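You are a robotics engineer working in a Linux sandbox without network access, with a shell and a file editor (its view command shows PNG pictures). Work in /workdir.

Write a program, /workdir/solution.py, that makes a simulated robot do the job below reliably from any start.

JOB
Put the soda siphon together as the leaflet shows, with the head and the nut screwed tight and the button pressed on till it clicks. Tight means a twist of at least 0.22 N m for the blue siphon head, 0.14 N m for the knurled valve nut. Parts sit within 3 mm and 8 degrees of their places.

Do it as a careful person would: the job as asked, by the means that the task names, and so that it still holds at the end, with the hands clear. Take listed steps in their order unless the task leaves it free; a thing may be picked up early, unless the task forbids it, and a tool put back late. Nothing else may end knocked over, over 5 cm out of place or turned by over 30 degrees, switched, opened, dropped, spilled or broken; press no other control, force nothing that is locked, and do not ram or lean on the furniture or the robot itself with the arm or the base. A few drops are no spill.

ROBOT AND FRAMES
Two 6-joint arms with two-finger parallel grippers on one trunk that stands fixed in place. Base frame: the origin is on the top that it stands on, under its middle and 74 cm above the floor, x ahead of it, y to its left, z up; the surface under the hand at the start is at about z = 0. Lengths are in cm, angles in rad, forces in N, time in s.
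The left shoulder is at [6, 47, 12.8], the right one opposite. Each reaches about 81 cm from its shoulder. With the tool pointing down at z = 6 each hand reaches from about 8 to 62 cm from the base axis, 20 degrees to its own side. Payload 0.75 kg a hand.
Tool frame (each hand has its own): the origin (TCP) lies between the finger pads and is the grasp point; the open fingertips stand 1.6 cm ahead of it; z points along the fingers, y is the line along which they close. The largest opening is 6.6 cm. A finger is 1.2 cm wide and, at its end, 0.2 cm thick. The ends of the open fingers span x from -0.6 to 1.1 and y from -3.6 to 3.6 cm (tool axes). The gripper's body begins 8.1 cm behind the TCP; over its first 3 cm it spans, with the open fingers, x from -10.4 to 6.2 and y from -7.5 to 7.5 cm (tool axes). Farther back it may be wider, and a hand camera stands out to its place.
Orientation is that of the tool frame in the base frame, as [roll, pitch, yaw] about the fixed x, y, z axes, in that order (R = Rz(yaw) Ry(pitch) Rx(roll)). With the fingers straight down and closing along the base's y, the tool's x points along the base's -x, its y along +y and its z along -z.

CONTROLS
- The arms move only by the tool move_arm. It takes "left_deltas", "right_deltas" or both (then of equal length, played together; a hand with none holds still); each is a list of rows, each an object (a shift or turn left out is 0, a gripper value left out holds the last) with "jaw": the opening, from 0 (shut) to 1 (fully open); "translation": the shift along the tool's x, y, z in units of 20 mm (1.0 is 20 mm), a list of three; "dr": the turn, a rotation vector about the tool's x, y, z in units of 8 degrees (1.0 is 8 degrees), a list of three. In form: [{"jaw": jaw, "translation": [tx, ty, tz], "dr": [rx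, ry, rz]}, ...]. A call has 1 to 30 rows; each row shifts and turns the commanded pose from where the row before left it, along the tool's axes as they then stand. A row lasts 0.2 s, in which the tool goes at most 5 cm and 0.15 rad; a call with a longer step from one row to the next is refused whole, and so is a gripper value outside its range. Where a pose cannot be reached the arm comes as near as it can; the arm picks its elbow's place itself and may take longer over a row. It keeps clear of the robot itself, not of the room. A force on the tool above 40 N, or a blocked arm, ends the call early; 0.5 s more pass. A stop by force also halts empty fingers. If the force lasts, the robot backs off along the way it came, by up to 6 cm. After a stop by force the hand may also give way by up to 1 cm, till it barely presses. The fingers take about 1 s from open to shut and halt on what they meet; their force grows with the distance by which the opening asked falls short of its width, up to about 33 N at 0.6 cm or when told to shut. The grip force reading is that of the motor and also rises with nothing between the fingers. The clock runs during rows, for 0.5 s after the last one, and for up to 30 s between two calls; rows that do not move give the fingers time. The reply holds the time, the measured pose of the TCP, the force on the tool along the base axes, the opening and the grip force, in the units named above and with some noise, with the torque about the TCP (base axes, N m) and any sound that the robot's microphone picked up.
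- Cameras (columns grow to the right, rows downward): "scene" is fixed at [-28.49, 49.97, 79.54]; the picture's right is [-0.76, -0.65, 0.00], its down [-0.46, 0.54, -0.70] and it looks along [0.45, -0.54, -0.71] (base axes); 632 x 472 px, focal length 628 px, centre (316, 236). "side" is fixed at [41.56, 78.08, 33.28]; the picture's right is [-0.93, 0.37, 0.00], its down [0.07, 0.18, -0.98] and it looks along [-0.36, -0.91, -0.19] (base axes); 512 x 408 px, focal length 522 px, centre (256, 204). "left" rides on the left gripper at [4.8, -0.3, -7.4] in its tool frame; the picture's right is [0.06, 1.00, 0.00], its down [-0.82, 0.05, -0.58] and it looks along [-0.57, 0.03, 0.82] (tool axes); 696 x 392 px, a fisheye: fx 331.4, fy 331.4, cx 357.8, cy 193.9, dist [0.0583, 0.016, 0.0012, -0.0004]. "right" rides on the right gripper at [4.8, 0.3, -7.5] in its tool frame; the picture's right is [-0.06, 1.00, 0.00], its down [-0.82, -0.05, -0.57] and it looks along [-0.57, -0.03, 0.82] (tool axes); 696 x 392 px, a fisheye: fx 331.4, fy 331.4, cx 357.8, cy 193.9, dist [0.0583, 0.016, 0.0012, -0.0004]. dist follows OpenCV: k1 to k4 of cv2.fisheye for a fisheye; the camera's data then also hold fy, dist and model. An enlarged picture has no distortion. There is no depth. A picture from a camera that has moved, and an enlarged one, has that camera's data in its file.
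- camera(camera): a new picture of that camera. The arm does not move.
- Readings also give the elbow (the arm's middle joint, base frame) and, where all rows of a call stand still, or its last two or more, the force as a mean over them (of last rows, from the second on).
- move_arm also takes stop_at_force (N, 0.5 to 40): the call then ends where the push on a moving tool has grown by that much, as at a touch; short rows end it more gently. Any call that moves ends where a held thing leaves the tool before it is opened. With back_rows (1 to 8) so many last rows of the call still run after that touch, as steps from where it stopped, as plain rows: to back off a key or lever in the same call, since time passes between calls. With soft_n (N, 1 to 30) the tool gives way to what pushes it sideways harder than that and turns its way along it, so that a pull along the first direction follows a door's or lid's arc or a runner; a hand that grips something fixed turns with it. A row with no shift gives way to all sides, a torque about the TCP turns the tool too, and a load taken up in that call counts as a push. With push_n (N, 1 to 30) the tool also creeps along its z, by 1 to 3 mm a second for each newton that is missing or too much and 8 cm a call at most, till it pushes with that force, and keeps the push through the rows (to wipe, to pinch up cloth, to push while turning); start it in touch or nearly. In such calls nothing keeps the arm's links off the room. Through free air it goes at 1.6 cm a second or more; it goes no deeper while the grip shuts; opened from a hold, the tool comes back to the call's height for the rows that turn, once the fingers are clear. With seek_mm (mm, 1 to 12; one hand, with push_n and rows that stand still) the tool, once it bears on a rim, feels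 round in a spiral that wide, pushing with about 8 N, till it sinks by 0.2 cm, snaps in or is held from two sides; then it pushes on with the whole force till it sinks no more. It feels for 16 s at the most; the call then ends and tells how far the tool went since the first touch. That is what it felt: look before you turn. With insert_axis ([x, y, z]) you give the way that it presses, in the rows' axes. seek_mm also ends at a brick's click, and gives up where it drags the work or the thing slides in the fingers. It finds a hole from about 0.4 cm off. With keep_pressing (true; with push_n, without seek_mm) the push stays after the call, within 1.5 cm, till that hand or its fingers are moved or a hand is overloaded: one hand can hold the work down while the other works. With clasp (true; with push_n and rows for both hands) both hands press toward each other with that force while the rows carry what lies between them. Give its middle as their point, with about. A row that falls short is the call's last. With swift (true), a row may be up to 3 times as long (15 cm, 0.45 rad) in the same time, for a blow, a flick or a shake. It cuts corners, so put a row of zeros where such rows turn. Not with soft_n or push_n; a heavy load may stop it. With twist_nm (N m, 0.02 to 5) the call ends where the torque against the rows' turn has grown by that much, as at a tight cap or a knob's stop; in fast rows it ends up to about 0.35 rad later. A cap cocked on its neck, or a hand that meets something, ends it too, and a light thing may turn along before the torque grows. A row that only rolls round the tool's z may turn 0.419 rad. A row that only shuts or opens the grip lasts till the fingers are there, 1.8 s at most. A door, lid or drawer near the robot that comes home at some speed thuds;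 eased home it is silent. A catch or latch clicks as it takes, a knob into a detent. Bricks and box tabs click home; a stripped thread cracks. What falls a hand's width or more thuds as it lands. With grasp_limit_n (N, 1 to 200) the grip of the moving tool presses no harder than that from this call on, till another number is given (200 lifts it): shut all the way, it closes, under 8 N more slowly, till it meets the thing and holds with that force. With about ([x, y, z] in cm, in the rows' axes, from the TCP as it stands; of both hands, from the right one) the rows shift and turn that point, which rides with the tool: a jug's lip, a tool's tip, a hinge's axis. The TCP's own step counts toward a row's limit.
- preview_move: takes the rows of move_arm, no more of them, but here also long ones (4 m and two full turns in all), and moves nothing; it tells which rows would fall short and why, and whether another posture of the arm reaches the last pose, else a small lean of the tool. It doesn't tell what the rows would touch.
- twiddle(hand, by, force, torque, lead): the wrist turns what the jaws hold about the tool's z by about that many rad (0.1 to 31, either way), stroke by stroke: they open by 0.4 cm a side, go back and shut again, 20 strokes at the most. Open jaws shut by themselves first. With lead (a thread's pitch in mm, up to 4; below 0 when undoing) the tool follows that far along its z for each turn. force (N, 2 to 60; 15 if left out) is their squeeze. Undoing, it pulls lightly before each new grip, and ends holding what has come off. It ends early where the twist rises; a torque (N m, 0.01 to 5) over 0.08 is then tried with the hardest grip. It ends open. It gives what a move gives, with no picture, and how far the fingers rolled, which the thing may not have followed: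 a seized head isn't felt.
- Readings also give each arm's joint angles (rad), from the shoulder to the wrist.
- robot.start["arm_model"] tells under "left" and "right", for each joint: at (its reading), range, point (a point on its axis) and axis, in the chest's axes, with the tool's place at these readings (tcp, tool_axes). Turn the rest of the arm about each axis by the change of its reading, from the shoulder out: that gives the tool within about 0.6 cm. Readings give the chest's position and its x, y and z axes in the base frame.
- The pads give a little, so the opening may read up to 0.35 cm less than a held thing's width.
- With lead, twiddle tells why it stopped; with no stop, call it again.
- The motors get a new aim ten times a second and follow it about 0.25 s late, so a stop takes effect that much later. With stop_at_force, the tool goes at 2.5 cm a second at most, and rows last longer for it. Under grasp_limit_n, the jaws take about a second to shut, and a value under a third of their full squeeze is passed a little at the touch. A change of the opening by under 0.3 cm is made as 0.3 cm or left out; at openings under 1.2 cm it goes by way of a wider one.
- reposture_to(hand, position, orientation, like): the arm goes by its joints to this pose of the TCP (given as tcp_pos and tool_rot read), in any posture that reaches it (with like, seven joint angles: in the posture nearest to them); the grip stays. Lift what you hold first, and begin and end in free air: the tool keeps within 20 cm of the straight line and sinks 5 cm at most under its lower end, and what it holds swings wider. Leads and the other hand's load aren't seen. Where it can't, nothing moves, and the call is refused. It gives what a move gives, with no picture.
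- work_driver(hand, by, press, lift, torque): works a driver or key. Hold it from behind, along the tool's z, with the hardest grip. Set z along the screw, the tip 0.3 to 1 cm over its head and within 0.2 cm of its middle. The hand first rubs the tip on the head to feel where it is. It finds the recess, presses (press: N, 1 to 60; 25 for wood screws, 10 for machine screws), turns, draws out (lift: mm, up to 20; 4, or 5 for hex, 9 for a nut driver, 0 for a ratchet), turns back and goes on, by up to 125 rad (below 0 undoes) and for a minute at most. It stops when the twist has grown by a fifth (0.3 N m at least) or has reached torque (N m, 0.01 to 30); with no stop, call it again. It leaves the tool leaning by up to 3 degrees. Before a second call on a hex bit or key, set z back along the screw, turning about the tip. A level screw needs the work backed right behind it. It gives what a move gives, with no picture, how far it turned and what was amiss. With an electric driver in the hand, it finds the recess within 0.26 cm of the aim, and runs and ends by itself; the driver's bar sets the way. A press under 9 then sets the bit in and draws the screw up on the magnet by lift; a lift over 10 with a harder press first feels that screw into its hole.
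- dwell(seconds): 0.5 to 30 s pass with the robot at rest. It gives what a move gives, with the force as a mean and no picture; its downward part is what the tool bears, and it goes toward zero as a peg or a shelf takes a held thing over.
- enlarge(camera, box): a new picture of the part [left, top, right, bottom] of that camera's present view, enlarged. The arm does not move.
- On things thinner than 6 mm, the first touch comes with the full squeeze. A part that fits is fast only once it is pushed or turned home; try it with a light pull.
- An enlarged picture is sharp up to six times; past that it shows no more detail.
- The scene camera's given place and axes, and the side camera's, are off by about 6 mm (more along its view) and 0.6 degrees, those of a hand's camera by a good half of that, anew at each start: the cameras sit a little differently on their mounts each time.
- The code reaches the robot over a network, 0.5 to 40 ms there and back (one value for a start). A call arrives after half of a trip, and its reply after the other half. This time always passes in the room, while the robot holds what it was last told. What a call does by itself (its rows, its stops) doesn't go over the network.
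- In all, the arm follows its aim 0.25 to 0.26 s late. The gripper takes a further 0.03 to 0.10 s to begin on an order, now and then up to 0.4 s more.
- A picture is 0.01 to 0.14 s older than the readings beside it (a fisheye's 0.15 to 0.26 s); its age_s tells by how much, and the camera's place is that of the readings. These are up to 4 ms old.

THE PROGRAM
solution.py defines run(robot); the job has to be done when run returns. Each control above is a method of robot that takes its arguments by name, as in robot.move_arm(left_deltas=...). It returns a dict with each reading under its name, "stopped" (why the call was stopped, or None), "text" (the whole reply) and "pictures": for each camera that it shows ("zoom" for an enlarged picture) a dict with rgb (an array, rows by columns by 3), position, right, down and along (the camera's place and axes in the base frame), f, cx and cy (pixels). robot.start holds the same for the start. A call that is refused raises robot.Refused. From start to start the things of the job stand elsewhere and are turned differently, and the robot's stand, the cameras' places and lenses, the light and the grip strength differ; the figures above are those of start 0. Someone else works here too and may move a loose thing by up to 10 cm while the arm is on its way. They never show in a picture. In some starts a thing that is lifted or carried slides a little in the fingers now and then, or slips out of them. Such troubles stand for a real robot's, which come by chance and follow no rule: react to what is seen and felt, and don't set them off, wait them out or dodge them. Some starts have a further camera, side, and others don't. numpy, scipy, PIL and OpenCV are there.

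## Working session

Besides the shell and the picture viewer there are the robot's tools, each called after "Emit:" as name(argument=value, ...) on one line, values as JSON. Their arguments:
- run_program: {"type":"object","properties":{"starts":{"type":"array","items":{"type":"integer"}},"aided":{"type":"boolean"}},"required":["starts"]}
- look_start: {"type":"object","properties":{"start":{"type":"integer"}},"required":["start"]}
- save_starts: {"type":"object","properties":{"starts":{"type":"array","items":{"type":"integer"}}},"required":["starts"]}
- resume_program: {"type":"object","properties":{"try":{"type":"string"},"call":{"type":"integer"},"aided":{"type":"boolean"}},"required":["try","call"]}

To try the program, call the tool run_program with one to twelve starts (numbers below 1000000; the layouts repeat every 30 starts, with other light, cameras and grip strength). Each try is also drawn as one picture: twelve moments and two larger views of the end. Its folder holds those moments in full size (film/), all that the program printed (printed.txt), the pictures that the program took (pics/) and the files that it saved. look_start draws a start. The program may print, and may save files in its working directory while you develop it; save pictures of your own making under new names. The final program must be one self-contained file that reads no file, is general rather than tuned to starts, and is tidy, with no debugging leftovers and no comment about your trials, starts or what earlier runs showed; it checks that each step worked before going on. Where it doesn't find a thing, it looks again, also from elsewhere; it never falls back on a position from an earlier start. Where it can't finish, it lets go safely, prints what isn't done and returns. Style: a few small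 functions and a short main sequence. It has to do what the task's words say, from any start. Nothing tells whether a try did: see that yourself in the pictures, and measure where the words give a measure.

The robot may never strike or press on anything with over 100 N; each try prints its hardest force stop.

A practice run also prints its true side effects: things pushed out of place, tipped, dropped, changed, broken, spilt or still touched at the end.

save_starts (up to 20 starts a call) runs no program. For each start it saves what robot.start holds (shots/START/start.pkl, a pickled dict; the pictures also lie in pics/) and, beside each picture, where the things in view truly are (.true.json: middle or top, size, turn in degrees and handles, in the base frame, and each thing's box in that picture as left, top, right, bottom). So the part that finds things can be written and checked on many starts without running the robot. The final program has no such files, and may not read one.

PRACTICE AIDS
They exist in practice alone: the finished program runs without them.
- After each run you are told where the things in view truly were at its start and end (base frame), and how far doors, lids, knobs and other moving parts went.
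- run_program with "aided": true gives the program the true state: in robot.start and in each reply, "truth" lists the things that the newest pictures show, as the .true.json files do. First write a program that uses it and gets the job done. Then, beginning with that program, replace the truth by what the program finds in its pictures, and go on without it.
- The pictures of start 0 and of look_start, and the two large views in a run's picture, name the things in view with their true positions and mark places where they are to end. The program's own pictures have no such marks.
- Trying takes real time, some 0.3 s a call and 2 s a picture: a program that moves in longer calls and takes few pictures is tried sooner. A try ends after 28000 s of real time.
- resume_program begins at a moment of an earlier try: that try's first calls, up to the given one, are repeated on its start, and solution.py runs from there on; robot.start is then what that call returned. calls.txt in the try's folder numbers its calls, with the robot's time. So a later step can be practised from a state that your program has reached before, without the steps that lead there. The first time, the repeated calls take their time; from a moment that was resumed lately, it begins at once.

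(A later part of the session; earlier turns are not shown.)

```bash
cd /workdir; cat src/09_fitting.py src/10_main.py; cat dev/common.py dev/full.py dev/cont.py
```

```text
# ---------------------------------------------------------------- fitting the parts onto the bottle

SIGHT_OFFSETS = {"tube": (0.0, 1.5), "head": (2.9, 3.0), "pin": (1.8, 2.5)}  # how far short of and above the stack
ENTERED = {"tube": 1.8, "seal": 19.1, "head": 17.2, "pin": 20.55, "nut": 22.25, "button": 24.8}  # once lower than this
THREADS = {"head": (16.9, 0.3, 0.22), "nut": (21.87, 0.15, 0.14)}  # height at the thread's start, pitch, twist in N m
TAMPING = {"seal": (1.8, (21, 27)), "nut": (1.4, (8,)), "button": (0.8, (18, 24, 30))}  # opening, forces to try
TIPS = np.array([0.2, 0.0, 1.6])


def carrying_pose(held, point, heading):
    """The tool's pose that has the part in it upright, with the middle of its underside at a point."""
    R = pointing(heading, upright_lean(held))
    return point - R @ held.p, R


def sight(bench, heading):
    """Brings the part in the main hand near the top of the stack, and measures both from that one standpoint."""
    arm, stack = bench.main, bench.parts["bottle"]
    short, above = SIGHT_OFFSETS.get(arm.held.name, (2.8, 3.0))
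    bench.travel(arm, *carrying_pose(arm.held, stack.top + above * UP - short * pointing(heading)[:, 0], heading), speed=10)
    (p, R), part = arm.pose, arm.carried
    view = arm.zoom(part.middle, 3 + part.height * 0.7 + part.shape.radius)
    part = fit(view, part, loose([0.2, 0.08, 0.12], [0.015, 0.05, 0], R), [Fingers(arm)], p + R @ PADS)
    log("held", part.name, P.n, in_hand(part, p, R).p, in_hand(part, p, R).axis, "was", arm.held.p, arm.held.axis, round(part.quality, 2), terr(part))
    arm.held = in_hand(part, p, R)
    seen = refit(arm.zoom(*focus(stack)), stack, [Fingers(arm), part])
    log("stack", P.n, seen.p, seen.p - stack.p, round(seen.quality, 2), terr(seen))
    if seen.quality < 0.35:
        raise Trouble("the bottle is no longer where it was")
    stack.p = at_height(seen.p, 0)


def twist(arm, angle, push):
    """Turns the part in the hand clockwise about its axis, along its thread, while pushing on it with this force."""
    p, R = forward(arm.side, arm.goal)
    sink = np.clip((push - arm.push) / FIRMNESS, -0.3, 0.3 if arm.strain < 30 else 0) * UP
    pivot, axis, path = p + R @ (arm.held.p * [1, 0, 1]), R @ arm.held.axis, [arm.goal]
    pitch = THREADS[arm.held.name][1] if arm.held.name in THREADS else 0.0
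    for a in np.linspace(0, angle, int(abs(angle) / 0.14) + 2)[1:]:
        T = turn(-a * axis)
        path.append(inverse(arm.side, pivot + T @ (p - pivot) - pitch * a / (2 * np.pi) * axis - sink, T @ R, path[-1]))
    aims = [arm.aim + q - arm.goal for q in path[1:]]
    arm.goal = path[-1]
    arm.send(aims)
    log(f"[{P.n}] twist {angle:.2f} z {arm.carried.p[2]:.2f} j5 {arm.q[5]:.2f} push {arm.push:.0f}/{push} F {arm.reply[arm.side + '_force']} M {arm.torque:.2f} lag {10.4 * HANDED[arm.side] * (arm.goal[5] - arm.q[5]):.2f} o {arm.opening}")


def lower(bench, point, heading):
    """Lowers the part in the main hand from over a point, with a twist where it catches; tells whether it went in."""
    arm, name = bench.main, bench.main.held.name
    push = 6 if name == "seal" else 8

    def bears(level):
        return arm.press(push, carrying_pose(arm.held, at_height(point, level), heading)[0][2])

    arm.line(*carrying_pose(arm.held, point + 0.6 * UP, heading), speed=4)
    arm.settle(0.06, 4)
    show(arm, "above")
    if name == "tube" and not bears(point[2] - 1.0):
        arm.line(*carrying_pose(arm.held, at_height(point, SEATS[name] + 1.0), heading), speed=5)
    for angle in (0.4, 0.4, 0):
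        if not bears(SEATS[name] - 0.8):
            raise Trouble(f"the {name} finds nothing under it")
        log("bears at %.2f" % arm.carried.p[2], P.truth[name]["foot_top_z"], P.truth[name]["tilt"], T(name) - T("bottle"))
        if arm.carried.p[2] < ENTERED[name]:
            return True
        if angle:
            twist(arm, angle, push)
    return False


def mate(bench):
    """Sets the part in the main hand into or onto the stack, feeling round for the place if it catches."""
    arm, stack, name = bench.main, bench.parts["bottle"], bench.main.held.name
    heading = bearing(stack.p - SHOULDER[arm.side]) + (2.7 if name in THREADS else 0.4)
    for shift in (0 * UP, *0.15 * circle(UP, 4)[[0, 2, 1, 3]]):
        sight(bench, heading)
        if lower(bench, stack.top + shift, heading):
            stack.layers[name] = THREADS[name][0] if name in THREADS else min(arm.carried.p[2], ENTERED[name])
            if name in THREADS:
                stroke(bench, name, [])
            return unhand(bench)
        arm.ease_off()
    raise Trouble(f"the {name} does not go on")


def unhand(bench):
    """Lets go of the part on the stack, and notes where that has left the stack and the spout."""
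    arm, stack = bench.main, bench.parts["bottle"]
    stack.p = at_height(arm.carried.p, 0)
    if arm.held.name == "head":
        bench.spout = unit(arm.carried.spout * [1, 1, 0])
    let_go(arm, stack.height + 4 - arm.pose[0][2])


def look_down(bench, heading):
    """Brings the empty main hand over the stack, and measures where the stack stands."""
    arm, stack = bench.main, bench.parts["bottle"]
    name = list(stack.layers)[-1]
    top = Part(name, stack.at(stack.layers[name]))
    p, R = grip_pose(top, heading, 0)
    bench.travel(arm, at_height(p, max(p[2] + 5, stack.height + 3)), R)
    seen = refit(arm.zoom(*focus(stack)), stack, [Fingers(arm)], 0.4)
    log("look_down", P.n, seen.p, seen.p - stack.p, round(seen.quality, 2), terr(seen), stack.layers[name], P.truth[name]["foot_top_z"], P.truth[name]["tilt"], P.truth["bottle"]["yaw"])
    if seen.quality < 0.35:
        raise Trouble("the bottle is no longer where it was")
    stack.p = at_height(seen.p, 0)


def stroke(bench, name, drag):
    """Screws the part in the main hand on as far as the wrist turns; tells whether it is tight. Near the end, a
    firm push keeps the bottle from turning along. `drag` gathers the twist while the thread runs freely."""
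    arm, layers, (_, pitch, tight) = bench.main, bench.parts["bottle"].layers, THREADS[name]
    firm, excess = 4 + 60 * tight, 0.0
    arm.press(8)
    while (room := 2.85 - HANDED[arm.side] * arm.goal[5]) > 0.1 and arm.carried.p[2] > layers[name] - 0.45:
        free = layers[name] - SEATS[name] > 0.5 * pitch
        angle = min(room, 1.25 if free else 0.2 if excess > 0.1 else 0.4)
        twist(arm, angle, 8 if free else firm)
        layers[name] = max(layers[name] - pitch * angle / (2 * np.pi), SEATS[name])
        excess = arm.torque - np.median(drag + [0.08])
        if excess > tight + 0.07 and not free:
            return True
        if excess < 0.1:
            drag.append(arm.torque)
        elif not free:
            firm = min(firm + 2, 24)
    return False


def tighten(bench, name):
    """Grips a screw part anew and turns it, till it is tight."""
    arm, stack, drag = bench.main, bench.parts["bottle"], []
    for _ in range(8):
        headings = bearing(stack.p - SHOULDER[arm.side]) + np.arange(2.75, 0, -0.1)
        heading = next(h for h in headings if name != "head" or abs(pointing(h)[:, 1] @ bench.spout) < 0.45)
        look_down(bench, heading)
        part = Part(name, stack.at(stack.layers[name]), spout=bench.spout if name == "head" else None)
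        grip(arm, part, *grip_pose(part, heading, 0))
        tight = stroke(bench, name, drag)
        unhand(bench)
        if tight:
            stack.layers[name] = SEATS[name]
            return
    raise Trouble(f"the {name} does not get tight")


def tamp(bench, name):
    """Presses on the top part with the fingertips, and checks by their height, and the button's click, that it is home."""
    arm, stack = bench.main, bench.parts["bottle"]
    heading = bearing(stack.p - SHOULDER[arm.side]) + 0.4
    look_down(bench, heading)
    R, top = pointing(heading), stack.layers[name] + SHAPES[name].height
    width, forces = TAMPING[name]
    arm.line(stack.at(top + 1.0) - R @ TIPS, R, width=width)
    arm.settle(0.08, 3)
    level = SEATS[name] + SHAPES[name].height + TIPS[2]
    for force in forces:
        arm.press(force, level - 0.5)
        home = abs(arm.pose[0][2] - level) < 0.25 and (name != "button" or "snap" in arm.heard)
        log("tamp", name, "miss %.2f" % (arm.pose[0][2] - level), P.truth[name]["foot_top_z"], P.truth[name]["tilt"], T(name) - T("bottle"))
        if home:
            break
    arm.ease_off()
    arm.line(arm.pose[0] + 3 * UP)
    arm.jaws(OPEN)
    if not home:
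        raise Trouble(f"the {name} is not home")
    stack.layers[name] = SEATS[name]


def install(bench, name):
    if name not in bench.parts["bottle"].layers:
        if bench.main.held is None:
            fetch(bench, name)
        checkpoint(bench, name + "_held")
        bench.main.heard = ""
        mate(bench)
        checkpoint(bench, name + "_on")
    if name in THREADS:
        tighten(bench, name)
    if name in TAMPING:
        tamp(bench, name)


def recover(bench):
    """Frees the hands after a mishap, and notes where a part was lost."""
    for arm in bench.arms:
        if arm.held is not None and abs(arm.opening - GRIP_WIDTH[arm.held.name]) > 0.6:
            bench.parts[arm.held.name], arm.held = settled(arm.carried), None
        if arm.held is None:
            if arm.opening < OPEN - 0.3:
                let_go(arm, 0.0)
        elif "bottle" in bench.parts and arm.held.name in bench.parts["bottle"].layers:
            unhand(bench)


def persist(bench, step, name):
    """Does a step, and again after a mishap."""
    for tries_left in range(5, -1, -1):
        try:
            checkpoint(bench, name + str(tries_left))
            return step(bench, name)
        except Trouble as trouble:
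            if not tries_left:
                raise
            print(f"{trouble}; trying again")
            log("TROUBLE", P.n, trouble, {k: (v["centre"], v["tilt"]) for k, v in P.truth.items()})
            recover(bench)


# ---------------------------------------------------------------- the job

def stand_down(bench):
    """Sets down what a hand still holds, and takes both hands away."""
    for arm in bench.arms:
        try:
            bench.park(arm)
        except Trouble as trouble:
            print(trouble)


def run(robot):
    bench, undone = Bench(robot), list(SEATS)
    try:
        survey(bench)
        while undone:
            persist(bench, bring if undone[0] == "bottle" else install, undone[0])
            del undone[0]
    except Trouble as trouble:
        print(f"{trouble}. Not done: {', '.join(undone)}")
    stand_down(bench)
import base64, zlib
def T(name): return np.array(P.truth[name]['centre'],float)
def terr(part):
    t=P.truth.get(part.name)
    if t is None: return ''
    c=np.array(t['centre'],float)
    return 'terr %s tilt %s'%(part.at(part.shape.height/2)-c,t['tilt'])
def checkpoint(bench,tag):
    st=dict(parts={k:(p.name,p.p,p.axis,p.layers,p.spout) for k,p in bench.parts.items()},fixtures=np.float32(bench.fixtures),main=bench.arms.index(bench.main),
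      arms=[dict(offsets=a.offsets,mount=a.mount,way=a.way,load=a.load,wall=a.wall,goal=a.goal,aim=a.aim,wood=a.wood,unhidden=np.uint8(a.unhidden),
         held=None if a.held is None else (a.held.name,a.held.p,a.held.axis,a.held.layers,a.held.spout)) for a in bench.arms],extra={k:v for k,v in bench.__dict__.items() if k not in('arms','main','helper','fixtures','parts')})
    n=P.n+globals().get('N0',0)
    open(f'ck_{tag}.txt','w').write(f'N0={n}\nCK='+repr(base64.b64encode(zlib.compress(pickle.dumps(st))).decode())+'\n')
    log('CHECKPOINT',tag,'call',n,'t',P.t)
def restore(robot):
    st=pickle.loads(zlib.decompress(base64.b64decode(CK)))
    rp=Arm.reposture; Arm.reposture=lambda s,aim:None
    b=Bench(robot); Arm.reposture=rp
    b.parts={k:Part(*v) for k,v in st['parts'].items()}; b.fixtures=np.float64(st['fixtures']); b.main=b.arms[st['main']]; b.helper=b.other(b.main); b.__dict__.update(st['extra'])
    for a,d in zip(b.arms,st['arms']):
        a.__dict__.update(d); a.unhidden=np.float32(a.unhidden); a.held=None if d['held'] is None else Part(*d['held']); a.look()
    return b
def experiment(robot): job(robot)
def experiment(robot):
    b=restore(robot)
    if b.main.held is None and 'tube' in b.parts and not ready(b,b.parts['bottle']): persist(b,bring,'bottle')
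    L=b.parts['bottle'].layers
    for name in list(SEATS)[1:]:
        if name not in L or name==list(L)[-1] and L[name]!=SEATS[name] and name!='tube': persist(b,install,name)
    stand_down(b)
```

```bash
cd /workdir; cat src/03_view.py src/04_calibrate.py src/06_finding.py src/07_routes.py
```

```text
# ---------------------------------------------------------------- pictures

class View:
    """A picture and the true pose of its camera."""

    def __init__(self, picture, arm=None):
        self.picture, self.arm, self.rgb = picture, arm, np.asarray(picture["rgb"])
        self.fisheye = picture.get("model") == "fisheye"
        self.focal = np.array([picture["f"], picture.get("fy", picture["f"])])
        self.middle = np.array([picture["cx"], picture["cy"]])
        u, _, vt = np.linalg.svd(np.array([picture["right"], picture["down"], picture["along"]]).T)
        self.c, self.R = np.array(picture["position"], float), u @ vt
        if arm is not None:
            self.read = arm.read
            p, R = forward(arm.side, arm.read)
            self.on_tool = R.T @ (self.c - p), R.T @ self.R
            self.place(arm.offsets, arm.mount)

    def place(self, offsets, mount):
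        self.q = self.read + offsets
        self.tool = p, R = forward(self.arm.side, self.q)
        self.c, self.R = p + R @ (self.on_tool[0] + mount[:3]), R @ turn(mount[3:]) @ self.on_tool[1]

    def stretch(self, angle):
        k, a2 = self.picture["dist"], angle * angle
        return 1 + a2 * (k[0] + a2 * (k[1] + a2 * (k[2] + a2 * k[3])))

    def project(self, points):
        X = (np.asarray(points) - self.c) @ self.R
        if self.fisheye:
            radius = np.hypot(X[..., 0], X[..., 1]) + 1e-9
            angle = np.minimum(np.arctan2(radius, X[..., 2]), 1.6)
            scale = angle * self.stretch(angle) / radius
        else:
            scale = 1 / np.maximum(X[..., 2], 1e-3)
        return self.middle + self.focal * X[..., :2] * scale[..., None]

    def rays(self, pixels):
        xy = (np.asarray(pixels, float) - self.middle) / self.focal
        radius = np.linalg.norm(xy, axis=-1, keepdims=True) + 1e-9
        angle = np.arctan(radius)
        if self.fisheye:
            for _ in range(8):
                angle = radius / self.stretch(angle)
        return np.concatenate([xy / radius * np.sin(angle), np.cos(angle)], axis=-1) @ self.R.T

    def ground(self, pixels, z=0.0):
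        """Where the rays through these pixels meet the level z."""
        rays = self.rays(pixels)
        return self.c + rays * (z - self.c[2]) / rays[..., 2:]

    def sample(self, image, points):
        """The image's values at a grid of points in space; 0 outside the picture."""
        uv = self.project(points).astype(np.float32)
        return cv2.remap(image, uv[..., 0], uv[..., 1], cv2.INTER_LINEAR)


class Plan:
    """A grid over the table, as seen from above."""

    def __init__(self, cell, low=(-14.0, -48.0), high=(52.0, 48.0)):
        self.cell, self.low = cell, np.array(low)
        self.x, self.y = np.meshgrid(np.arange(low[0], high[0], cell), np.arange(low[1], high[1], cell))

    def level(self, z):
        return np.stack([self.x, self.y, np.full_like(self.x, z)], axis=-1)

    def points(self, cells, z=0.0):
        xy = self.low + np.asarray(cells, float) * self.cell
        return np.concatenate([xy, np.full_like(xy[..., :1], z)], axis=-1)


# ---------------------------------------------------------------- calibration

SURVEY = np.array([[1.26, -0.07, 1.58, -0.38, 1.20, -2.38], [1.26, 0.19, 1.29, -0.23, 1.48, -1.82],
                   [1.01, -0.18, 1.74, -0.10, 1.79, -0.40], [1.31, 0.22, 0.98, 0.19, 1.82, -0.08],
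                   [1.18, -0.17, 1.61, 0.56, 1.21, 1.08], [1.07, 0.26, 1.18, 0.48, 1.68, 1.65],
                   [1.31, 0.40, 0.91, -0.02, 1.94, 2.00], [0.92, 0.35, 1.11, 0.48, 2.04, 2.36]])
PARK = np.array([0.3, -0.25, 1.55, 0.0, 1.75, 0.0])


def chroma(rgb):
    """Colour without brightness: how red against green, and how yellow against blue."""
    logs = np.log(rgb.astype(np.float32) + 8)
    return np.stack([logs[..., 0] - logs[..., 1], logs[..., 1] - logs[..., 2]], axis=-1)


def grain_marks(view, plan):
    """Distinct spots in the table's grain: their rays in the camera's axes, and what they look like."""
    table = plan.level(0.0)
    rgb = view.sample(view.rgb, table)
    tint = chroma(cv2.GaussianBlur(rgb, (0, 0), 1.5))
    wood = (tint[..., 0] > 0.22) & (tint[..., 0] < 0.8) & (tint[..., 1] > 0.15)
    wood &= np.linalg.norm(table - view.c, axis=-1) < 2 * view.c[2]
    wood = cv2.erode(cv2.morphologyEx(wood.astype(np.uint8), cv2.MORPH_CLOSE, np.ones((5, 5))), np.ones((11, 11)))
    shade = np.log(rgb.sum(axis=-1, dtype=np.float32) + 10)
    shade = cv2.GaussianBlur(shade, (0, 0), 1.0) - cv2.GaussianBlur(shade, (0, 0), 10)
    marks, looks = cv2.SIFT_create(2500, contrastThreshold=0.01).detectAndCompute(
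        np.clip(128 + 700 * shade, 0, 255).astype(np.uint8), wood)
    spots = plan.points(np.reshape([m.pt for m in marks], (-1, 2)))
    return spots, (spots - view.c) @ view.R, looks


def grain_matches(views, slack):
    """For each two views, the rays to the spots that both show no farther than `slack` apart."""
    plan = Plan(0.12)
    marks = [grain_marks(view, plan) for view in views]
    matches = []
    for (i, a), (j, b) in itertools.combinations(enumerate(marks), 2):
        if min(len(a[0]), len(b[0])) < 10:
            continue
        near = np.linalg.norm(a[0][:, None] - b[0][None], axis=-1) < max(slack, 2.0)
        pairs = [(m[0].queryIdx, m[0].trainIdx)
                 for m in cv2.BFMatcher().knnMatch(a[2], b[2], k=2, mask=near.astype(np.uint8))
                 if len(m) == 2 and m[0].distance < min(0.75 * m[1].distance, 280)]
        if len(pairs) < 10:
            continue
        ia, ib = np.array(pairs).T
        agree = cv2.estimateAffine2D(np.float32(a[0][ia, :2]), np.float32(b[0][ib, :2]), ransacReprojThreshold=0.25)[1]
        keep = (agree[:, 0] > 0) & (np.linalg.norm(a[0][ia] - b[0][ib], axis=1) < slack)
        if keep.sum() >= 10:
            matches.append((i, j, a[1][ia[keep]], b[1][ib[keep]]))
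    return matches


def ground_hits(view, rays):
    """Where rays meet the table, and how that shifts with the joint offsets and the camera's mount."""
    ways = rays @ view.R.T
    reach = ways * (-view.c[2] / ways[:, 2:])
    R = view.tool[1]
    motions = np.hstack([jacobian(view.arm.side, view.q, view.c), np.kron(np.eye(2), R)]).T
    shifts = motions[None, :, :3] + np.cross(motions[None, :, 3:], reach[:, None])
    shifts -= ways[:, None] * (shifts[..., 2:] / ways[:, None, 2:])
    return (view.c + reach)[:, :2], shifts[..., :2].transpose(0, 2, 1)


def calibrate(arms, views):
    """Finds the joint offsets and camera mounts under which all views agree on the table's grain."""
    spread = np.r_[np.tile([0.04] * 6 + [0.4] * 3 + [0.007] * 3, 2), [0.0007] * 6 * len(views)]
    columns = [np.r_[12 * arms.index(v.arm) + np.arange(12), 24 + 6 * k + np.arange(6)] for k, v in enumerate(views)]
    x = np.zeros(len(spread))
    for slack, scales in ((9.0, (3, 2, 1, 0.5, 0.3, 0.2, 0.1)), (0.5, (0.1, 0.07, 0.07))):
        matches = grain_matches(views, slack)
        for scale in scales:
            H, g, misses = np.diag(spread ** -2), -x / spread ** 2, []
            for i, j, rays_i, rays_j in matches:
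                (a, da), (b, db) = ground_hits(views[i], rays_i), ground_hits(views[j], rays_j)
                J = np.zeros((len(a), 2, len(x)))
                J[:, :, columns[i]] += np.dstack([da, da[..., :6]])
                J[:, :, columns[j]] -= np.dstack([db, db[..., :6]])
                misses.append(np.linalg.norm(a - b, axis=1))
                weight = np.repeat(min(1, 30 / len(a)) / 0.08 ** 2 / (1 + (misses[-1] / scale) ** 2) ** 1.5, 2)
                J = J.reshape(-1, len(x))
                H, g = H + J.T @ (J * weight[:, None]), g - J.T @ (weight * (a - b).ravel())
            x = x + np.linalg.solve(H, g)
            for view, c in zip(views, columns):
                view.place(x[c[:6]] + x[c[12:]], x[c[6:12]])
    if len(matches) < len(views) or np.median(np.concatenate(misses)) > 0.15:
        raise Trouble("the views of the table don't agree")
    for k, arm in enumerate(arms):
        arm.recalibrate(x[12 * k:12 * k + 6], x[12 * k + 6:12 * k + 12])



# ---------------------------------------------------------------- finding the parts by their colours

def ring(radius, z, n=6):
    return [(radius * np.cos(a), radius * np.sin(a), z) for a in np.arange(n) * 2 * np.pi / n]


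# For each part, the colours seen at points round its foot: (toward the camera, sideways, up).
LOOKS = {
    "head": [("blue", ring(1.5, 2.3) + [(0, 0, 2.3)]), ("blue", [(0, 0, 2.3)]), ("wood", ring(7, 2.3))],
    "bottle": [("blue", [(4.8, 0, 0.8), (3.7, 3.1, 0.8), (3.7, -3.1, 0.8), (2, 4.3, 0.8), (2, -4.3, 0.8)]),
               ("pale", [(0, 0, 16.5), (0, 0, 14)]), ("pale", [(0, 2.7, 13.3)]), ("pale", [(0, -2.7, 13.3)]),
               ("no blue", [(6.3, 0, 0), (4.5, 4.5, 0), (4.5, -4.5, 0)])],
    "tube": [("pale", [(0, 0, z) for z in (7, 9, 11)]), ("pale", [(0, 0, z) for z in (13, 15, 16.7)]),
             ("no pale", [(0, y, z) for y in (-1.5, 1.5) for z in (7, 10, 13)]), ("no pale", ring(2, 4))],
    "button": [("deep red", ring(0.7, 1.3)), ("red", [(0, 0, 1.3)]), ("wood", ring(2.6, 0.8))],
    "seal": [("red", ring(1.05, 0.8)), ("no deep red", ring(0.5, 0.8)), ("wood", ring(2.6, 0.4))],
    "pin": [("brass", [(0, 0, z) for z in (5, 5.6, 6.5, 7.3, 8.1)])],
    "nut": [("pale", ring(0.95, 1.6, 3)), ("pale", ring(-0.95, 1.6, 3)), ("wood", ring(2.8, 0.8, 8))],
}


def learn_colours(arm, views):
    """Notes which pixels the open fingers cover, and how the table's wood looks to this camera."""
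    red = np.sort([view.rgb[..., 0] for view in views], axis=0)[-2]
    arm.unhidden = cv2.erode(np.float32(red > 0.55 * np.median(red[:100])), np.ones((7, 7)))
    table = Plan(1.0, (0, -30), (28, 30)).level(0.0)
    arm.wood = np.median(np.vstack([v.sample(chroma(v.rgb), table)[v.sample(arm.unhidden, table) > 0.5]
                                    for v in views]), axis=0)


def colour(view, name):
    """How surely each pixel has a colour, from 0 to 1."""
    if not hasattr(view, "colours"):
        a, b = np.moveaxis(chroma(cv2.GaussianBlur(view.rgb, (0, 0), 0.8)) - view.arm.wood, -1, 0)
        red, blue, brass, grey = (np.clip(x, 0, 1) for x in
                                  ((a - 0.15) / 0.15, (-b - 0.4) / 0.2, (b - 0.15) / 0.2, (-a - 0.1) / 0.1))
        view.colours = {"red": red, "blue": blue, "brass": brass, "pale": grey * (1 - blue),
                        "deep red": np.clip((a - 0.45) / 0.2, 0, 1), "wood": 1 - np.max([red, blue, brass, grey], axis=0)}
    return 1 - view.colours[name[3:]] if name.startswith("no ") else view.colours[name]


def likeness(views, looks, plan):
    """For each place on the plan, how well the views agree that a thing of these looks stands there."""
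    seen, agree = np.zeros((2, len(looks), *plan.x.shape))
    for view in views:
        foot = plan.level(0.0)
        toward = unit((view.c - foot) * [1, 1, 0] + 1e-6)
        sideways = np.cross(UP, toward)
        weight = np.clip(40 / np.linalg.norm(view.c - foot, axis=-1), 0, 1) ** 3
        for k, (name, probes) in enumerate(looks):
            image = np.dstack([view.arm.unhidden, view.arm.unhidden * colour(view, name)])
            total = sum(view.sample(image, foot + x * toward + y * sideways + z * UP) for x, y, z in probes)
            seen[k] += weight * total[..., 0] / len(probes)
            agree[k] += weight * total[..., 1] / len(probes)
    return np.prod(agree / (seen + 0.3), axis=0)


def likely_places(views, looks, plan, count=3):
    """The best places for a thing of these looks, each with its likeness."""
    score, places = cv2.GaussianBlur(likeness(views, looks, plan), (0, 0), 0.6), []
    for _ in range(count):
        row, column = np.unravel_index(np.argmax(score), score.shape)
        places.append((plan.points([column, row]), score[row, column]))
        score[np.hypot(plan.x - plan.x[row, column], plan.y - plan.y[row, column]) < 3.5] = 0
    return places
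# ---------------------------------------------------------------- keeping clear of things

def balls_along(start, end, radius, spacing=2.5):
    points = np.linspace(start, end, int(np.linalg.norm(np.subtract(end, start)) / spacing) + 2)
    return np.c_[points, np.full(len(points), radius)]


MAST = np.vstack([[0, 0, 2.5, 5.7], [0, 0, 6.5, 4.5], balls_along((0, 0, 8), (-14, 0, 50), 2.5)])
PLINTHS = np.array([[p[0], p[1], z, 6.8] for p in SHOULDER.values() for z in (3.0, 10.0)])
FINGER_BOXES = np.array([[(-0.6, -0.7, 0.0), (1.0, 0.7, 1.6)], [(-1.5, -2.0, -2.5), (1.9, 2.0, 0.0)],
                         [(-2.7, -3.5, -8.1), (2.7, 3.5, -2.5)]])  # tool frame, with the fingers shut
BODY_BOXES = np.array([[(-4, -7.5, -11.5), (4, 7.5, -8.1)], [(-4, -4, -23), (4, 4, -8.1)],
                       [(0, -1.7, -9.5), (6.4, 1.7, -6.2)], [(-10.4, -3, -14), (0, 3, -8.1)],
                       [(-13, -3, -15), (0, 3, -10.5)]])
HAND_BOXES = np.vstack([FINGER_BOXES + np.array([[0, -OPEN / 2, 0], [0, OPEN / 2, 0]]), BODY_BOXES])
HAND_MIDDLES, HAND_HALVES = HAND_BOXES.mean(axis=1), np.diff(HAND_BOXES, axis=1)[:, 0] / 2


def arm_balls(arm):
    p, R, joints, _ = chain(arm.side, arm.q)
    return np.vstack([balls_along(joints[1], joints[2], 5, 4), balls_along(joints[2], joints[3], 5, 4),
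                      balls_along(joints[3], p, 5, 4), [*(p + R @ [-2, 0, -11]), 11]])


def leaflet_balls(views):
    """Balls over what hides the wood at the table's far and near side, taken to slope up like the leaflet."""
    plan = Plan(1.0, (-22, -42), (58, 42))
    seen, wood = sum(view.sample(np.dstack([view.arm.unhidden, view.arm.unhidden * colour(view, "wood")]),
                                 plan.level(0.0)) for view in views).transpose(2, 0, 1)
    covered = ndimage.binary_opening(wood < 0.2 * seen + 0.01, np.ones((14, 4)))
    depth = np.cumsum(covered & (plan.x > 24), axis=1) + np.cumsum((covered & (plan.x < -6))[:, ::-1], axis=1)[:, ::-1]
    height = np.minimum(1.4 * ndimage.maximum_filter(depth, (3, 1)), 28)
    tops = np.stack([plan.x, plan.y, height - 1.5], axis=-1)[::2][height[::2] > 0]
    tops = tops[np.abs(tops[:, 0] - 15) < 40]
    return np.c_[tops, np.full(len(tops), 1.2)]


def segment_distance(points, start, end):
    along = np.clip((points - start) @ (end - start) / np.sum((end - start) ** 2), 0, 1)
    return np.linalg.norm(points - start - along[:, None] * (end - start), axis=1)


def clearance(arm, q, balls, held=None):
    """The least gap from the arm, and the part in its hand, to the balls, the table and the wall."""
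    if q is None:
        return -np.inf
    p, R, joints, _ = chain(arm.side, q)
    balls = balls[np.linalg.norm(balls[:, :3] - (p + joints[3]) / 2, axis=1) < 32]
    local = (balls[:, :3] - p) @ R
    gaps = np.linalg.norm(np.maximum(np.abs(local[:, None] - HAND_MIDDLES) - HAND_HALVES, 0), axis=-1).min(axis=1)
    gaps = np.minimum(gaps, segment_distance(balls[:, :3], joints[2], joints[3]) - 4)
    if held is not None:
        radius, height = held.polar(local)
        widest = 6.0 if held.name == "head" else held.shape.radius
        beyond = np.maximum([radius - widest, np.abs(height - held.height / 2) - held.height / 2], 0)
        gaps = np.minimum(gaps, np.hypot(*beyond) + 0.7)
    table = (p[2] + HAND_MIDDLES @ R[2] - HAND_HALVES @ np.abs(R[2]))[2:].min()
    wall = arm.wall - max(abs(joints[2, 1]) + 3, abs(joints[3, 1]) + 7, abs(p[1]) + 10)
    return min((gaps - balls[:, 3]).min(initial=9), table, wall)


def leg(side, start, end, speed):
    """Joint angles, row by row, from one stance to another; None if the joints don't allow it."""
    change = end - start
    length = np.linalg.norm([change[0] * max(start[1], end[1]), change[1], change[2]])
    path = []
    for f in eased(max(length / (0.2 * speed), np.hypot(change[0] + change[3], change[4]) / 0.12)):
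        q = inverse(side, *stance_pose(side, start + change * f))
        if not within_limits(q) or q[4] < 0.2 or path and np.abs(q - path[-1]).max() > 0.4:
            return None
        path.append(q)
    return path


def raised(side, numbers, z):
    """The stance at least z high, drawn in as far as that needs."""
    numbers = np.array([*numbers[:2], max(z, numbers[2]), *numbers[3:]])
    while numbers[1] > 15 and posture(side, *stance_pose(side, numbers)) is None:
        numbers[1] -= 2
    return numbers


def detours(side, start, end):
    """Lists of stances to pass on the way, the more direct ones first."""
    random = np.random.default_rng(0)
    yield []
    for z in np.arange(min(start[2], end[2]) + 3, 44, 3):
        up, over = raised(side, start, z), raised(side, end, z)
        yield from ([raised(side, (start + end) / 2, z)], [up], [over], [up, over])
        for _ in range(12):
            aside = raised(side, start + (end - start) * random.random(5) + random.normal(0, [0.2, 8, 0, 0, 0]), z)
            yield from ([aside], [up, aside, over])


def route(arm, p, R, balls, speed):
    """Joint angles, row by row, that take the tool to a pose and keep clear of the balls."""
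    side = arm.side
    start, end = stance(side, *forward(side, arm.goal)), stance(side, p, R)
    ends = [clearance(arm, q, balls, arm.held) for q in (arm.goal, inverse(side, p, R))]
    for margin in (2.0, 1.0, 0.3):
        for stops in detours(side, start, end):
            stops = [start, *stops, end]
            legs = [leg(side, a, b, speed) for a, b in zip(stops, stops[1:]) if np.abs(a - b).max() > 1e-6]
            if None in legs:
                continue
            path = sum(legs, [])
            needs = np.minimum(margin, np.minimum(ends[0] - 0.2 + 0.15 * np.arange(len(path)),
                                                  ends[1] - 0.2 + 0.15 * np.arange(len(path))[::-1]))
            if all(clearance(arm, q, balls, arm.held) > need for q, need in zip(path, needs)):
                return path
    raise Trouble(f"the {side} arm has no clear way to {np.round(p, 1)}")
```

```bash
cd /workdir; cat src/05_shapes.py; cat dev/harness.py; cat ed.py calls.py t13.py off.py; ls runs
```

```text
# ---------------------------------------------------------------- the parts' shapes, and fitting them to pictures

class Shape:
    """A round part. `outline` runs round its section as (radius, height), up the outside and down the
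    inside; a third item marks a corner that shows as a line."""

    CELL = 0.02

    def __init__(self, outline):
        self.corners = np.array([c[:2] for c in outline], float)
        self.crease = np.array([len(c) > 2 for c in outline])
        self.sides = np.roll(self.corners, -1, axis=0) - self.corners
        self.normals = unit(self.sides[:, ::-1] * [1, -1])
        self.radius, self.height = self.corners.max(axis=0)
        section = np.zeros((int(self.height / self.CELL) + 5, int(self.radius / self.CELL) + 5), np.uint8)
        corners = self.corners / self.CELL + [0, 2] - [10, 0] * (self.corners[:, :1] == 0)
        cv2.fillPoly(section, [np.round(corners).astype(np.int32)], 1)
        self.section = cv2.erode(section, np.ones((5, 5))) > 0
        slices = np.array_split(section[2:-2], int(np.ceil(self.height / 1.5)))
        half = self.height / len(slices) / 2
        self.balls = [((2 * k + 1) * half, np.hypot(half, np.nonzero(rows)[1].max() * self.CELL))
                      for k, rows in enumerate(slices)]

    def holds(self, radius, height):
        rows, columns = self.section.shape
        return self.section[np.clip(height / self.CELL + 2.5, 0, rows - 1).astype(int),
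                            np.clip(radius / self.CELL + 0.5, 0, columns - 1).astype(int)]

    def edges(self, eye, spacing):
        """Points on the rims and outlines seen from `eye`, and the edges' directions there."""
        points, ways, azimuth, reach = [], [], bearing(eye), np.hypot(eye[0], eye[1]) + 1e-9
        for k, (r, z) in enumerate(self.corners):
            a = np.linspace(-np.pi, np.pi, int(2 * np.pi * np.sqrt(r) / spacing), endpoint=False)
            faces = [nr * (reach * np.cos(a) - r) + nz * (eye[2] - z) > 0 for nr, nz in self.normals[[k - 1, k]]]
            a = a[(faces[0] != faces[1]) | (faces[0] & self.crease[k])] + azimuth
            points.append(np.c_[r * np.cos(a), r * np.sin(a), np.full(len(a), z)])
            ways.append(np.c_[-np.sin(a), np.cos(a), np.zeros(len(a))])
            (nr, nz), (dr, dz) = self.normals[k], self.sides[k]
            cosine = (r - nz * (eye[2] - z) / nr) / reach if nr > 0.05 else 2
            if abs(cosine) < 1:
                n = int(min(np.hypot(dr, dz), 1.5 * np.sqrt(np.hypot(dr, dz))) / spacing)
                f = (np.arange(n)[:, None] + 0.5) / max(n, 1)
                for a in azimuth + np.arccos(cosine) * np.array([-1, 1]):
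                    way = np.array([dr * np.cos(a), dr * np.sin(a), dz])
                    points.append([r * np.cos(a), r * np.sin(a), z] + f * way)
                    ways.append(np.tile(unit(way), (n, 1)))
        return np.vstack(points), np.vstack(ways)


LINE = True
SHAPES = {
    "bottle": Shape([(0, 0), (4.8, 0, LINE), (4.8, 1.7, LINE), (4.65, 1.8), (4.65, 11.6), (4.4, 13.0), (3.6, 14.2),
                     (1.76, 15.3, LINE), (1.76, 17.5, LINE), (1.24, 17.5, LINE), (1.1, 17.3), (1.1, 15.0), (0, 15.0)]),
    "tube": Shape([(0, 0), (0.5, 0, LINE), (0.5, 14.85), (1.05, 15.6), (1.05, 16.05), (1.46, 16.05, LINE),
                   (1.46, 16.5, LINE), (0.61, 16.5), (0.61, 17.4), (0.46, 17.6), (0.33, 17.6, LINE), (0, 17.6)]),
    "seal": Shape([(0.66, 0, LINE), (1.5, 0, LINE), (1.5, 0.9, LINE), (0.66, 0.9, LINE)]),
    "head": Shape([(1.95, 0, LINE), (2.4, 0, LINE), (2.4, 2.6), (2.05, 3.5), (1.75, 5.0), (1.5, 5.45, LINE),
                   (1.05, 5.45, LINE), (1.05, 6.6, LINE), (0.72, 6.6, LINE), (0.68, 4.2), (0, 4.2),
                   (0, 2.8), (1.85, 2.8)]),
    "pin": Shape([(0, 0), (0.45, 0), (0.56, 0.12), (0.56, 1.95, LINE), (0.3, 1.95), (0.3, 4.5), (0.2, 4.7, LINE),
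                  (0, 4.7)]),
    "nut": Shape([(1.15, 0, LINE), (1.56, 0, LINE), (1.56, 1.5, LINE), (1.38, 1.7, LINE), (0.36, 1.7, LINE),
                  (0.36, 1.3), (1.1, 1.3)]),
    "button": Shape([(0.4, 0, LINE), (1.3, 0, LINE), (1.3, 1.3), (1.1, 1.62, LINE), (0, 1.65), (0, 1.0), (0.3, 1.0)]),
}


SPOUT = np.array([(2.6, 4.4), (3.8, 4.4), (4.6, 3.7), (5.3, 2.5)])  # its middle line: radius, height on the head


class Part:
    """A part's place: the middle of its underside, and the way its axis points. `layers` names the part itself
    and what has been fitted onto it, with their heights; `spout` is the way the head's spout points."""

    def __init__(self, name, p, axis=UP, layers=None, spout=None):
        self.name, self.p, self.axis = name, np.array(p, float), unit(np.array(axis, float))
        self.layers, self.spout, self.quality = dict(layers or {name: 0.0}), spout, 0.0
        self.shape = SHAPES[name]

    def at(self, height):
        return self.p + height * self.axis

    @property
    def height(self):
        return max(level + SHAPES[name].height for name, level in self.layers.items())

    @property
    def middle(self):
        return self.at(self.height / 2)

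    @property
    def top(self):
        return self.at(self.height)

    @property
    def tilt(self):
        return np.arccos(np.clip(self.axis[2], -1, 1))

    @property
    def lowest(self):
        return self.p[2] + (self.shape.corners @ [-np.sin(self.tilt), self.axis[2]]).min()

    def moved(self, R, shift):
        return Part(self.name, R @ self.p + shift, R @ self.axis, self.layers,
                    None if self.spout is None else R @ self.spout)

    def polar(self, points):
        offset = points - self.p
        height = offset @ self.axis
        return np.sqrt(np.maximum(np.sum(offset ** 2, axis=-1) - height ** 2, 0)), height

    def holds(self, points):
        radius, height = self.polar(points)
        return np.any([SHAPES[name].holds(radius, height - level) for name, level in self.layers.items()], axis=0)

    def spout_line(self, way):
        return self.at(self.layers["head"] + SPOUT[:, 1:]) + SPOUT[:, :1] * way

    def balls(self):
        """Balls (x, y, z, radius) that enclose the part."""
        balls = [[*self.at(level + z), r] for name, level in self.layers.items() for z, r in SHAPES[name].balls]
        if "head" in self.layers:
            ways = circle(self.axis, 10) if self.spout is None else [self.spout]
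            balls += [[*point, 1.0] for way in ways for point in self.spout_line(way)[1:]]
        return np.array(balls)

    def edges(self, view, blockers):
        """The part's edges that the view can show: points and their directions."""
        R = np.array([*circle(self.axis, 4)[:2], self.axis]).T
        layers = [(SHAPES[name].edges((view.c - self.at(level)) @ R, 0.07), level) for name, level in self.layers.items()]
        points = np.vstack([self.at(level) + points @ R.T for (points, _), level in layers])
        ways = np.vstack([ways @ R.T for (_, ways), _ in layers])
        uv = view.project(points)
        shown = np.all((uv > 6) & (uv < np.array(view.rgb.shape[1::-1]) - 7), axis=1)
        points, ways = points[shown], ways[shown]
        sight = points[:, None] + unit(view.c - points)[:, None] * np.geomspace(0.06, 14, 80)[:, None]
        hidden = np.any([thing.holds(sight).any(axis=1) for thing in (self, *blockers)], axis=0)
        return points[~hidden], ways[~hidden]


class Fingers:
    """The room that an arm's fingers take up, a little on the large side."""

    def __init__(self, arm):
        (self.p, self.R), self.opening = arm.pose, arm.opening

    def holds(self, points):
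        x, y, z = np.moveaxis((points - self.p) @ self.R, -1, 0)
        back, out = 1.75 - z, np.abs(y) - self.opening / 2
        return (back > 0) & (out > -0.1) & (out < 0.4 + 0.45 * back) & (np.abs(x - 0.25) < 0.75 + 0.2 * back)


def gradients(view):
    if not hasattr(view, "slopes"):
        image = cv2.GaussianBlur(np.log(view.rgb.astype(np.float32) + 25), (0, 0), 1.3)
        view.slopes = [cv2.Sobel(image, cv2.CV_32F, *d, ksize=3, scale=1 / 8) for d in ((1, 0), (0, 1))]
        view.faint = max(3.0 * np.median(np.linalg.norm(view.slopes[0], axis=-1)), 0.004)
    return view.slopes


def edge_maps(view, blur):
    """For eight directions, how clearly an edge faces that way at each pixel (half size)."""
    gx, gy = gradients(view)
    if not hasattr(view, "maps"):
        view.maps = []
        for a in np.arange(8) * np.pi / 8:
            along = np.linalg.norm(gx * np.float32(np.cos(a)) + gy * np.float32(np.sin(a)), axis=-1)
            across = np.linalg.norm(gy * np.float32(np.cos(a)) - gx * np.float32(np.sin(a)), axis=-1)
            power = np.maximum(along - 1.5 * across - 0.5 * view.faint, 0)
            view.maps.append(cv2.resize(power / (power + 2 * view.faint), None, fx=0.5, fy=0.5,
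                                        interpolation=cv2.INTER_AREA))
    return np.array([cv2.GaussianBlur(m, (0, 0), blur) - cv2.GaussianBlur(m, (0, 0), 3 * blur + 2) * 0.7
                     for m in view.maps])


def edge_motion(view, part, pivot, freedom, blockers):
    """The edges' pixels and normals, and how the pixels move with each freedom."""
    points, ways = part.edges(view, blockers)
    uv = view.project(points)
    normals = unit(view.project(points + 0.01 * ways) - uv)[:, ::-1] * [1, -1]
    moves = freedom[:, None, :3] + np.cross(freedom[:, None, 3:], points - pivot)
    return uv, normals, (view.project(points + 0.001 * moves) - uv) / 0.001


def nearest_edges(view, uv, normals, reach):
    """How far along each normal the clearest edge lies, and whether there is one."""
    steps = np.arange(-reach - 1, reach + 2)
    line = (uv[:, None] + normals[:, None] * steps[:, None]).astype(np.float32)
    gx, gy = (cv2.remap(g, line[..., 0], line[..., 1], cv2.INTER_LINEAR) for g in gradients(view))
    nx, ny = normals.T[:, :, None, None]
    power, across = np.linalg.norm(gx * nx + gy * ny, axis=-1), np.linalg.norm(gx * ny - gy * nx, axis=-1)
    before, here, after = power[:, :-2], power[:, 1:-1], power[:, 2:]
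    peaks = (here >= before) & (here > after) & (here > view.faint) & (here > 1.5 * across[:, 1:-1])
    best = np.argmax(peaks * np.sqrt(here) * np.exp(-0.5 * (steps[1:-1] / (0.7 * reach)) ** 2), axis=1)
    pick = np.arange(len(uv)), best
    bend = np.minimum(before[pick] - 2 * here[pick] + after[pick], -1e-6)
    return steps[best + 1] + np.clip((before[pick] - after[pick]) / (2 * bend), -0.5, 0.5), peaks[pick]


def loose(shift, tilt=0.0, R=np.eye(3)):
    """Freedoms for `fit`: how far a part may lie off along, and be turned about, each axis of R."""
    spread = np.r_[np.broadcast_to(shift, 3), np.broadcast_to(tilt, 3)]
    return (np.kron(np.eye(2), R.T) * spread[:, None])[spread > 0]


def fit(view, guess, freedom, blockers=(), pivot=None):
    """Moves a part within its freedoms till its edges lie on the picture's; `quality` is the share that do."""
    pivot = guess.middle if pivot is None else pivot

    def placed(x):
        motion = x @ freedom
        R = turn(motion[3:])
        return guess.moved(R, pivot - R @ pivot + motion[:3]), pivot + motion[:3]

    def polish(x):
        for reach in (8, 5, 4, 4):
            uv, normals, motion = edge_motion(view, *placed(x), freedom, blockers)
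            if len(uv) < 20:
                return 0.0, 0.0, x
            miss, found = nearest_edges(view, uv, normals, reach)
            J, step = np.einsum("knc,nc->nk", motion, normals), np.zeros(len(x))
            for _ in range(4):
                weight = 0.15 * found / (1 + ((miss - J @ step) / (0.3 * reach)) ** 2) ** 2
                step = np.linalg.solve(J.T @ (J * weight[:, None]) + np.eye(len(x)), J.T @ (weight * miss) - x)
            x = x + step
        hits = found * np.exp(-0.5 * ((miss - J @ step) / 2.2) ** 2)
        return hits.mean() - 0.006 * x @ x, hits.mean(), x

    uv, normals, motion = edge_motion(view, guess, pivot, freedom, blockers)
    if len(uv) < 20:
        return placed(np.zeros(len(freedom)))[0]
    every = slice(None, None, len(uv) // 200 + 1)
    uv, motion, facing = uv[every], motion[:, every], np.round(bearing(normals[every].T) / np.pi * 8).astype(int) % 8
    pixels = np.einsum("knc,lnc->kl", motion, motion) / len(uv)
    random = np.random.default_rng(0)
    trials = np.vstack([np.zeros(len(freedom)), 1.3 * random.standard_normal((4000, len(freedom)))])
    for blur in (3.0, 1.5, 0.8):
        maps = edge_maps(view, blur)
        at = np.round((uv + np.tensordot(trials, motion, 1) - 0.5) / 2).astype(int)
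        score = maps[facing, np.clip(at[..., 1], 0, maps.shape[1] - 1), np.clip(at[..., 0], 0, maps.shape[2] - 1)]
        score = score.mean(axis=1) / maps.std() - 0.03 * np.sum(trials ** 2, axis=1)
        best = []
        for x in trials[np.argsort(-score)[:400]]:
            if all((x - b) @ pixels @ (x - b) > 30 for b in best) and len(best) < 4 * blur + 1:
                best.append(x)
        scatter = np.linalg.cholesky(np.linalg.inv(pixels / (2 * blur) ** 2 + 2 * np.eye(len(freedom))))
        trials = np.vstack([best] + [b + random.standard_normal((3000 // len(best), len(b))) @ scatter.T for b in best])
    _, quality, x = max((polish(x) for x in best[:3]), key=lambda result: result[0])
    part = placed(x)[0]
    part.quality = quality
    return part




# ---- DEV HARNESS
import builtins, pickle, time, traceback
_out = open('out.txt', 'w')
np.set_printoptions(precision=2, suppress=True, linewidth=200)
def log(*a): builtins.print(*a, file=_out, flush=True)
class Proxy:
    def __init__(s, robot):
        s._r = robot; s.start = robot.start; s.Refused = robot.Refused; s.log = [('start', {}, dict(robot.start))]; s.n = 0; s.truth = {}; s.t = 0
        s._t(robot.start)
    def _t(s, r):
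        for t in r.get('truth') or []: s.truth[t['name'].split()[-1]] = t
        s.t = r.get('time_s', s.t)
    def __getattr__(s, name):
        f = getattr(s._r, name)
        def g(**k):
            s.n += 1
            try: r = f(**k)
            except s.Refused as e:
                log(f'[{s.n}] REFUSED', name, e); raise
            r2 = dict(r)
            if r.get('pictures'): r2['pictures'] = {c: {a: b for a, b in p.items() if a != 'rgb'} for c, p in r['pictures'].items()}
            s.log.append((name, dict(k, n=s.n), r2)); s._t(r)
            if r.get('heard'): log(f'[{s.n}] HEARD', r['heard'])
            if r.get('stopped'): log(f'[{s.n}] STOPPED', r['stopped'])
            return r
        return g
job=run
def run(robot):
    global P
    P = Proxy(robot); t0 = time.time()
    try: experiment(P)
    except Exception: log(traceback.format_exc()); builtins.print(traceback.format_exc()[-600:])
    finally:
        pickle.dump(P.log, open('log.pkl', 'wb')); log('wall %.0f s cpu %.0f s' % (time.time() - t0, time.process_time()))
def show(arm, tag=''):
    p, R = arm.pose; pg, Rg = forward(arm.side, arm.goal)
    log(f'[{P.n}]', tag, 'p', p, 'e', p - pg, 'er', np.degrees(turn_vector(R @ Rg.T)), 'lag', np.round((arm.aim - arm.q) * 1000).astype(int), 'F', arm.reply[arm.side + '_force'], 'M', arm.reply[arm.side + '_moment'], 'o', arm.opening, arm.reply[arm.side + '_gripper_force'])
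def sub(f,a,b):
    f='/workdir/src/'+f; import glob; f=glob.glob(f+'*')[0]
    s=open(f).read(); assert s.count(a)==1,(f,a,s.count(a)); open(f,'w').write(s.replace(a,b))
def between(f,a,b,new):
    "replace from the start of a up to the start of b"
    import glob; f=glob.glob('/workdir/src/'+f+'*')[0]
    s=open(f).read(); assert s.count(a)==1,(f,a,s.count(a)); i=s.index(a); j=len(s) if b is None else s.index(b,i+1); open(f,'w').write(s[:i]+new+s[j:])
import pickle,sys,numpy as np
run,side,a,b=sys.argv[1],sys.argv[2],int(sys.argv[3]),int(sys.argv[4])
for n,k,r in pickle.load(open('runs/'+run+'/log.pkl','rb')):
    if a<=k.get('n',0)<=b:
        print(k['n'],n,[ (x,len(v)) for x,v in k.items() if x.endswith('deltas')],r.get('time_s'),r.get(side+'_tcp_pos'),r.get(side+'_tool_rot'),'F',r.get(side+'_force'),'o',r.get(side+'_opening'),'q',r.get(side+'_joint angles'),r.get('heard') or '',(r.get('stopped') or '')[:60])
from off import *
run,side,a,b=sys.argv[1],sys.argv[2],int(sys.argv[3]),int(sys.argv[4])
p=R=None
for n,k,r in pickle.load(open(f'runs/{run}/log.pkl','rb')):
    if n=='reposture_to' and k['hand']==side: p=np.array(k['position']);R=Rotation.from_euler('xyz',k['orientation']).as_matrix()
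    if n=='move_arm' and side+'_deltas' in k and p is not None:
        for row in k[side+'_deltas']:
            p=p+R@np.array(row['translation'])*2;R=R@turn(np.radians(8)*np.array(row['dr']))
    if a<=k.get('n',0)<=b and side+'_force' in r:
        near=np.delete(r[side+'_joint angles'],2);Rr=Rotation.from_euler('xyz',r[side+'_tool_rot']).as_matrix()
        q=inverse(side,np.array(r[side+'_tcp_pos']),Rr,near);aim=inverse(side,p,R,near)
        pt=chain(side,q)[2][3]
        J=jacobian(side,q,pt);tau=J[:3].T@np.array(r[side+'_force'])/100;tw=J[3:].T@np.array(r[side+'_moment'])
        print(k['n'],n[:4],len(k.get(side+'_deltas',[])),'j5 %.2f'%q[5],'k*lag',STIFFNESS*(aim-q),'tau',-tau[:3],-tw[3:],'diff',STIFFNESS*(aim-q)+np.r_[tau[:3],tw[3:]],'dq',np.round((q-near)*1000).astype(int))
# offline helpers
import glob,pickle,sys,time,json,os
for f in sorted(glob.glob('/workdir/src/[01]*.py')): exec(compile(open(f).read(),f,'exec'))
np.set_printoptions(precision=2,suppress=True,linewidth=200)
from mont import mont
class FakeArm(Arm):
    def __init__(s,side):
        s.heard="";s.side=side;s.offsets=np.zeros(6);s.mount=np.zeros(6);s.aim=s.goal=np.zeros(6);s.load=0;s.held=None;s.wall=54.5;s.way=np.zeros(6)
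def load(run,arms=None):
    "all pictures of a run as Views (attribute n = call number)"
    log=pickle.load(open(run+'/log.pkl','rb'));arms=arms or [FakeArm('left'),FakeArm('right')];views=[];truth={};files=[f for f in sorted(glob.glob(run+'/pics/*.png'),key=lambda f:int(os.path.basename(f).split('_')[0])) if not os.path.basename(f).startswith('000_')]
    files=files[len(files)-sum(n in('camera','enlarge') for n,_,_ in log):]
    for i,(name,k,r) in enumerate(log):
        if 'left_tcp_pos' in r:
            for a in arms: a.note(r)
        for t in r.get('truth') or []: truth[t['name'].split()[-1]]=t
        if name in('camera','enlarge'):
            c='zoom' if name=='enlarge' else k['camera'];p=dict(r['pictures'][c])
            f=files.pop(0);assert f.endswith(c+'.png'),(f,c)
            if 'rgb' not in p: p['rgb']=cv2.imread(f)[...,::-1].copy()
            arm={'left':arms[0],'right':arms[1]}.get(k['camera'])
            v=View(p,arm);v.n=k.get('n',i);v.file=f;v.cam=k['camera'];v.truth=dict(truth);v.opening=arm.opening if arm else None;views.append(v)
    return arms,views,truth
def draw(v,parts,blockers=(),im=None,col=(0,255,0)):
    im=np.ascontiguousarray(np.clip(255*(v.rgb[...,::-1]/255.)**.8,0,255).astype(np.uint8)) if im is None else im
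    for p in parts:
        pts,_=p.edges(v,[b for b in list(blockers)+list(parts) if b is not p])
        for u in v.project(pts): cv2.circle(im,(int(round(u[0]*4)),int(round(u[1]*4))),5,col,-1,cv2.LINE_AA,2)
    return im
def calarms(f):
    d={};exec(open(f).read(),d);arms=[FakeArm('left'),FakeArm('right')]
    for a,(o,m) in zip(arms,d['CAL']): a.offsets=np.array(o);a.mount=np.array(m)
    return arms
def loadcal(run):
    arms=[FakeArm('left'),FakeArm('right')]
    cal=eval([l for l in open(run+'/out.txt') if l.startswith('CAL')][0][4:])
    for a,(o,m) in zip(arms,cal): a.offsets=np.array(o);a.mount=np.array(m)
    return load(run,arms)
import base64,zlib
def ck(f):
    d={};exec(open(f).read(),d);return pickle.loads(zlib.decompress(base64.b64decode(d['CK'])))
def loadck(run,f=None):
    st=ck(f or sorted(glob.glob(run+'/ck_*.txt'))[0]);arms=[FakeArm('left'),FakeArm('right')]
    for a,d in zip(arms,st['arms']): a.offsets,a.mount,a.wood,a.unhidden=d['offsets'],d['mount'],d['wood'],np.float32(d['unhidden'])
    return load(run,arms)
class VF(Fingers):
    def __init__(s,v): (s.p,s.R),s.opening=v.tool,v.opening
def log(*a): print(*a,end=' ')
003_start10
004_start10
005_start10
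006_start10
006_start9
007_start17
007_start4
007_start9
008_start2
008_start9
009_start9
010_start9
011_start9
012_start32
012_start33
012_start35
012_start37
012_start43
012_start46
012_start48
012_start52
012_start53
012_start55
012_start57
012_start59
013_start48
014_start48
015_start48
016_start48
017_start48
018_start48
019_start48
020_start48
021_start48
022_start60
022_start61
022_start62
022_start63
023_start60
```

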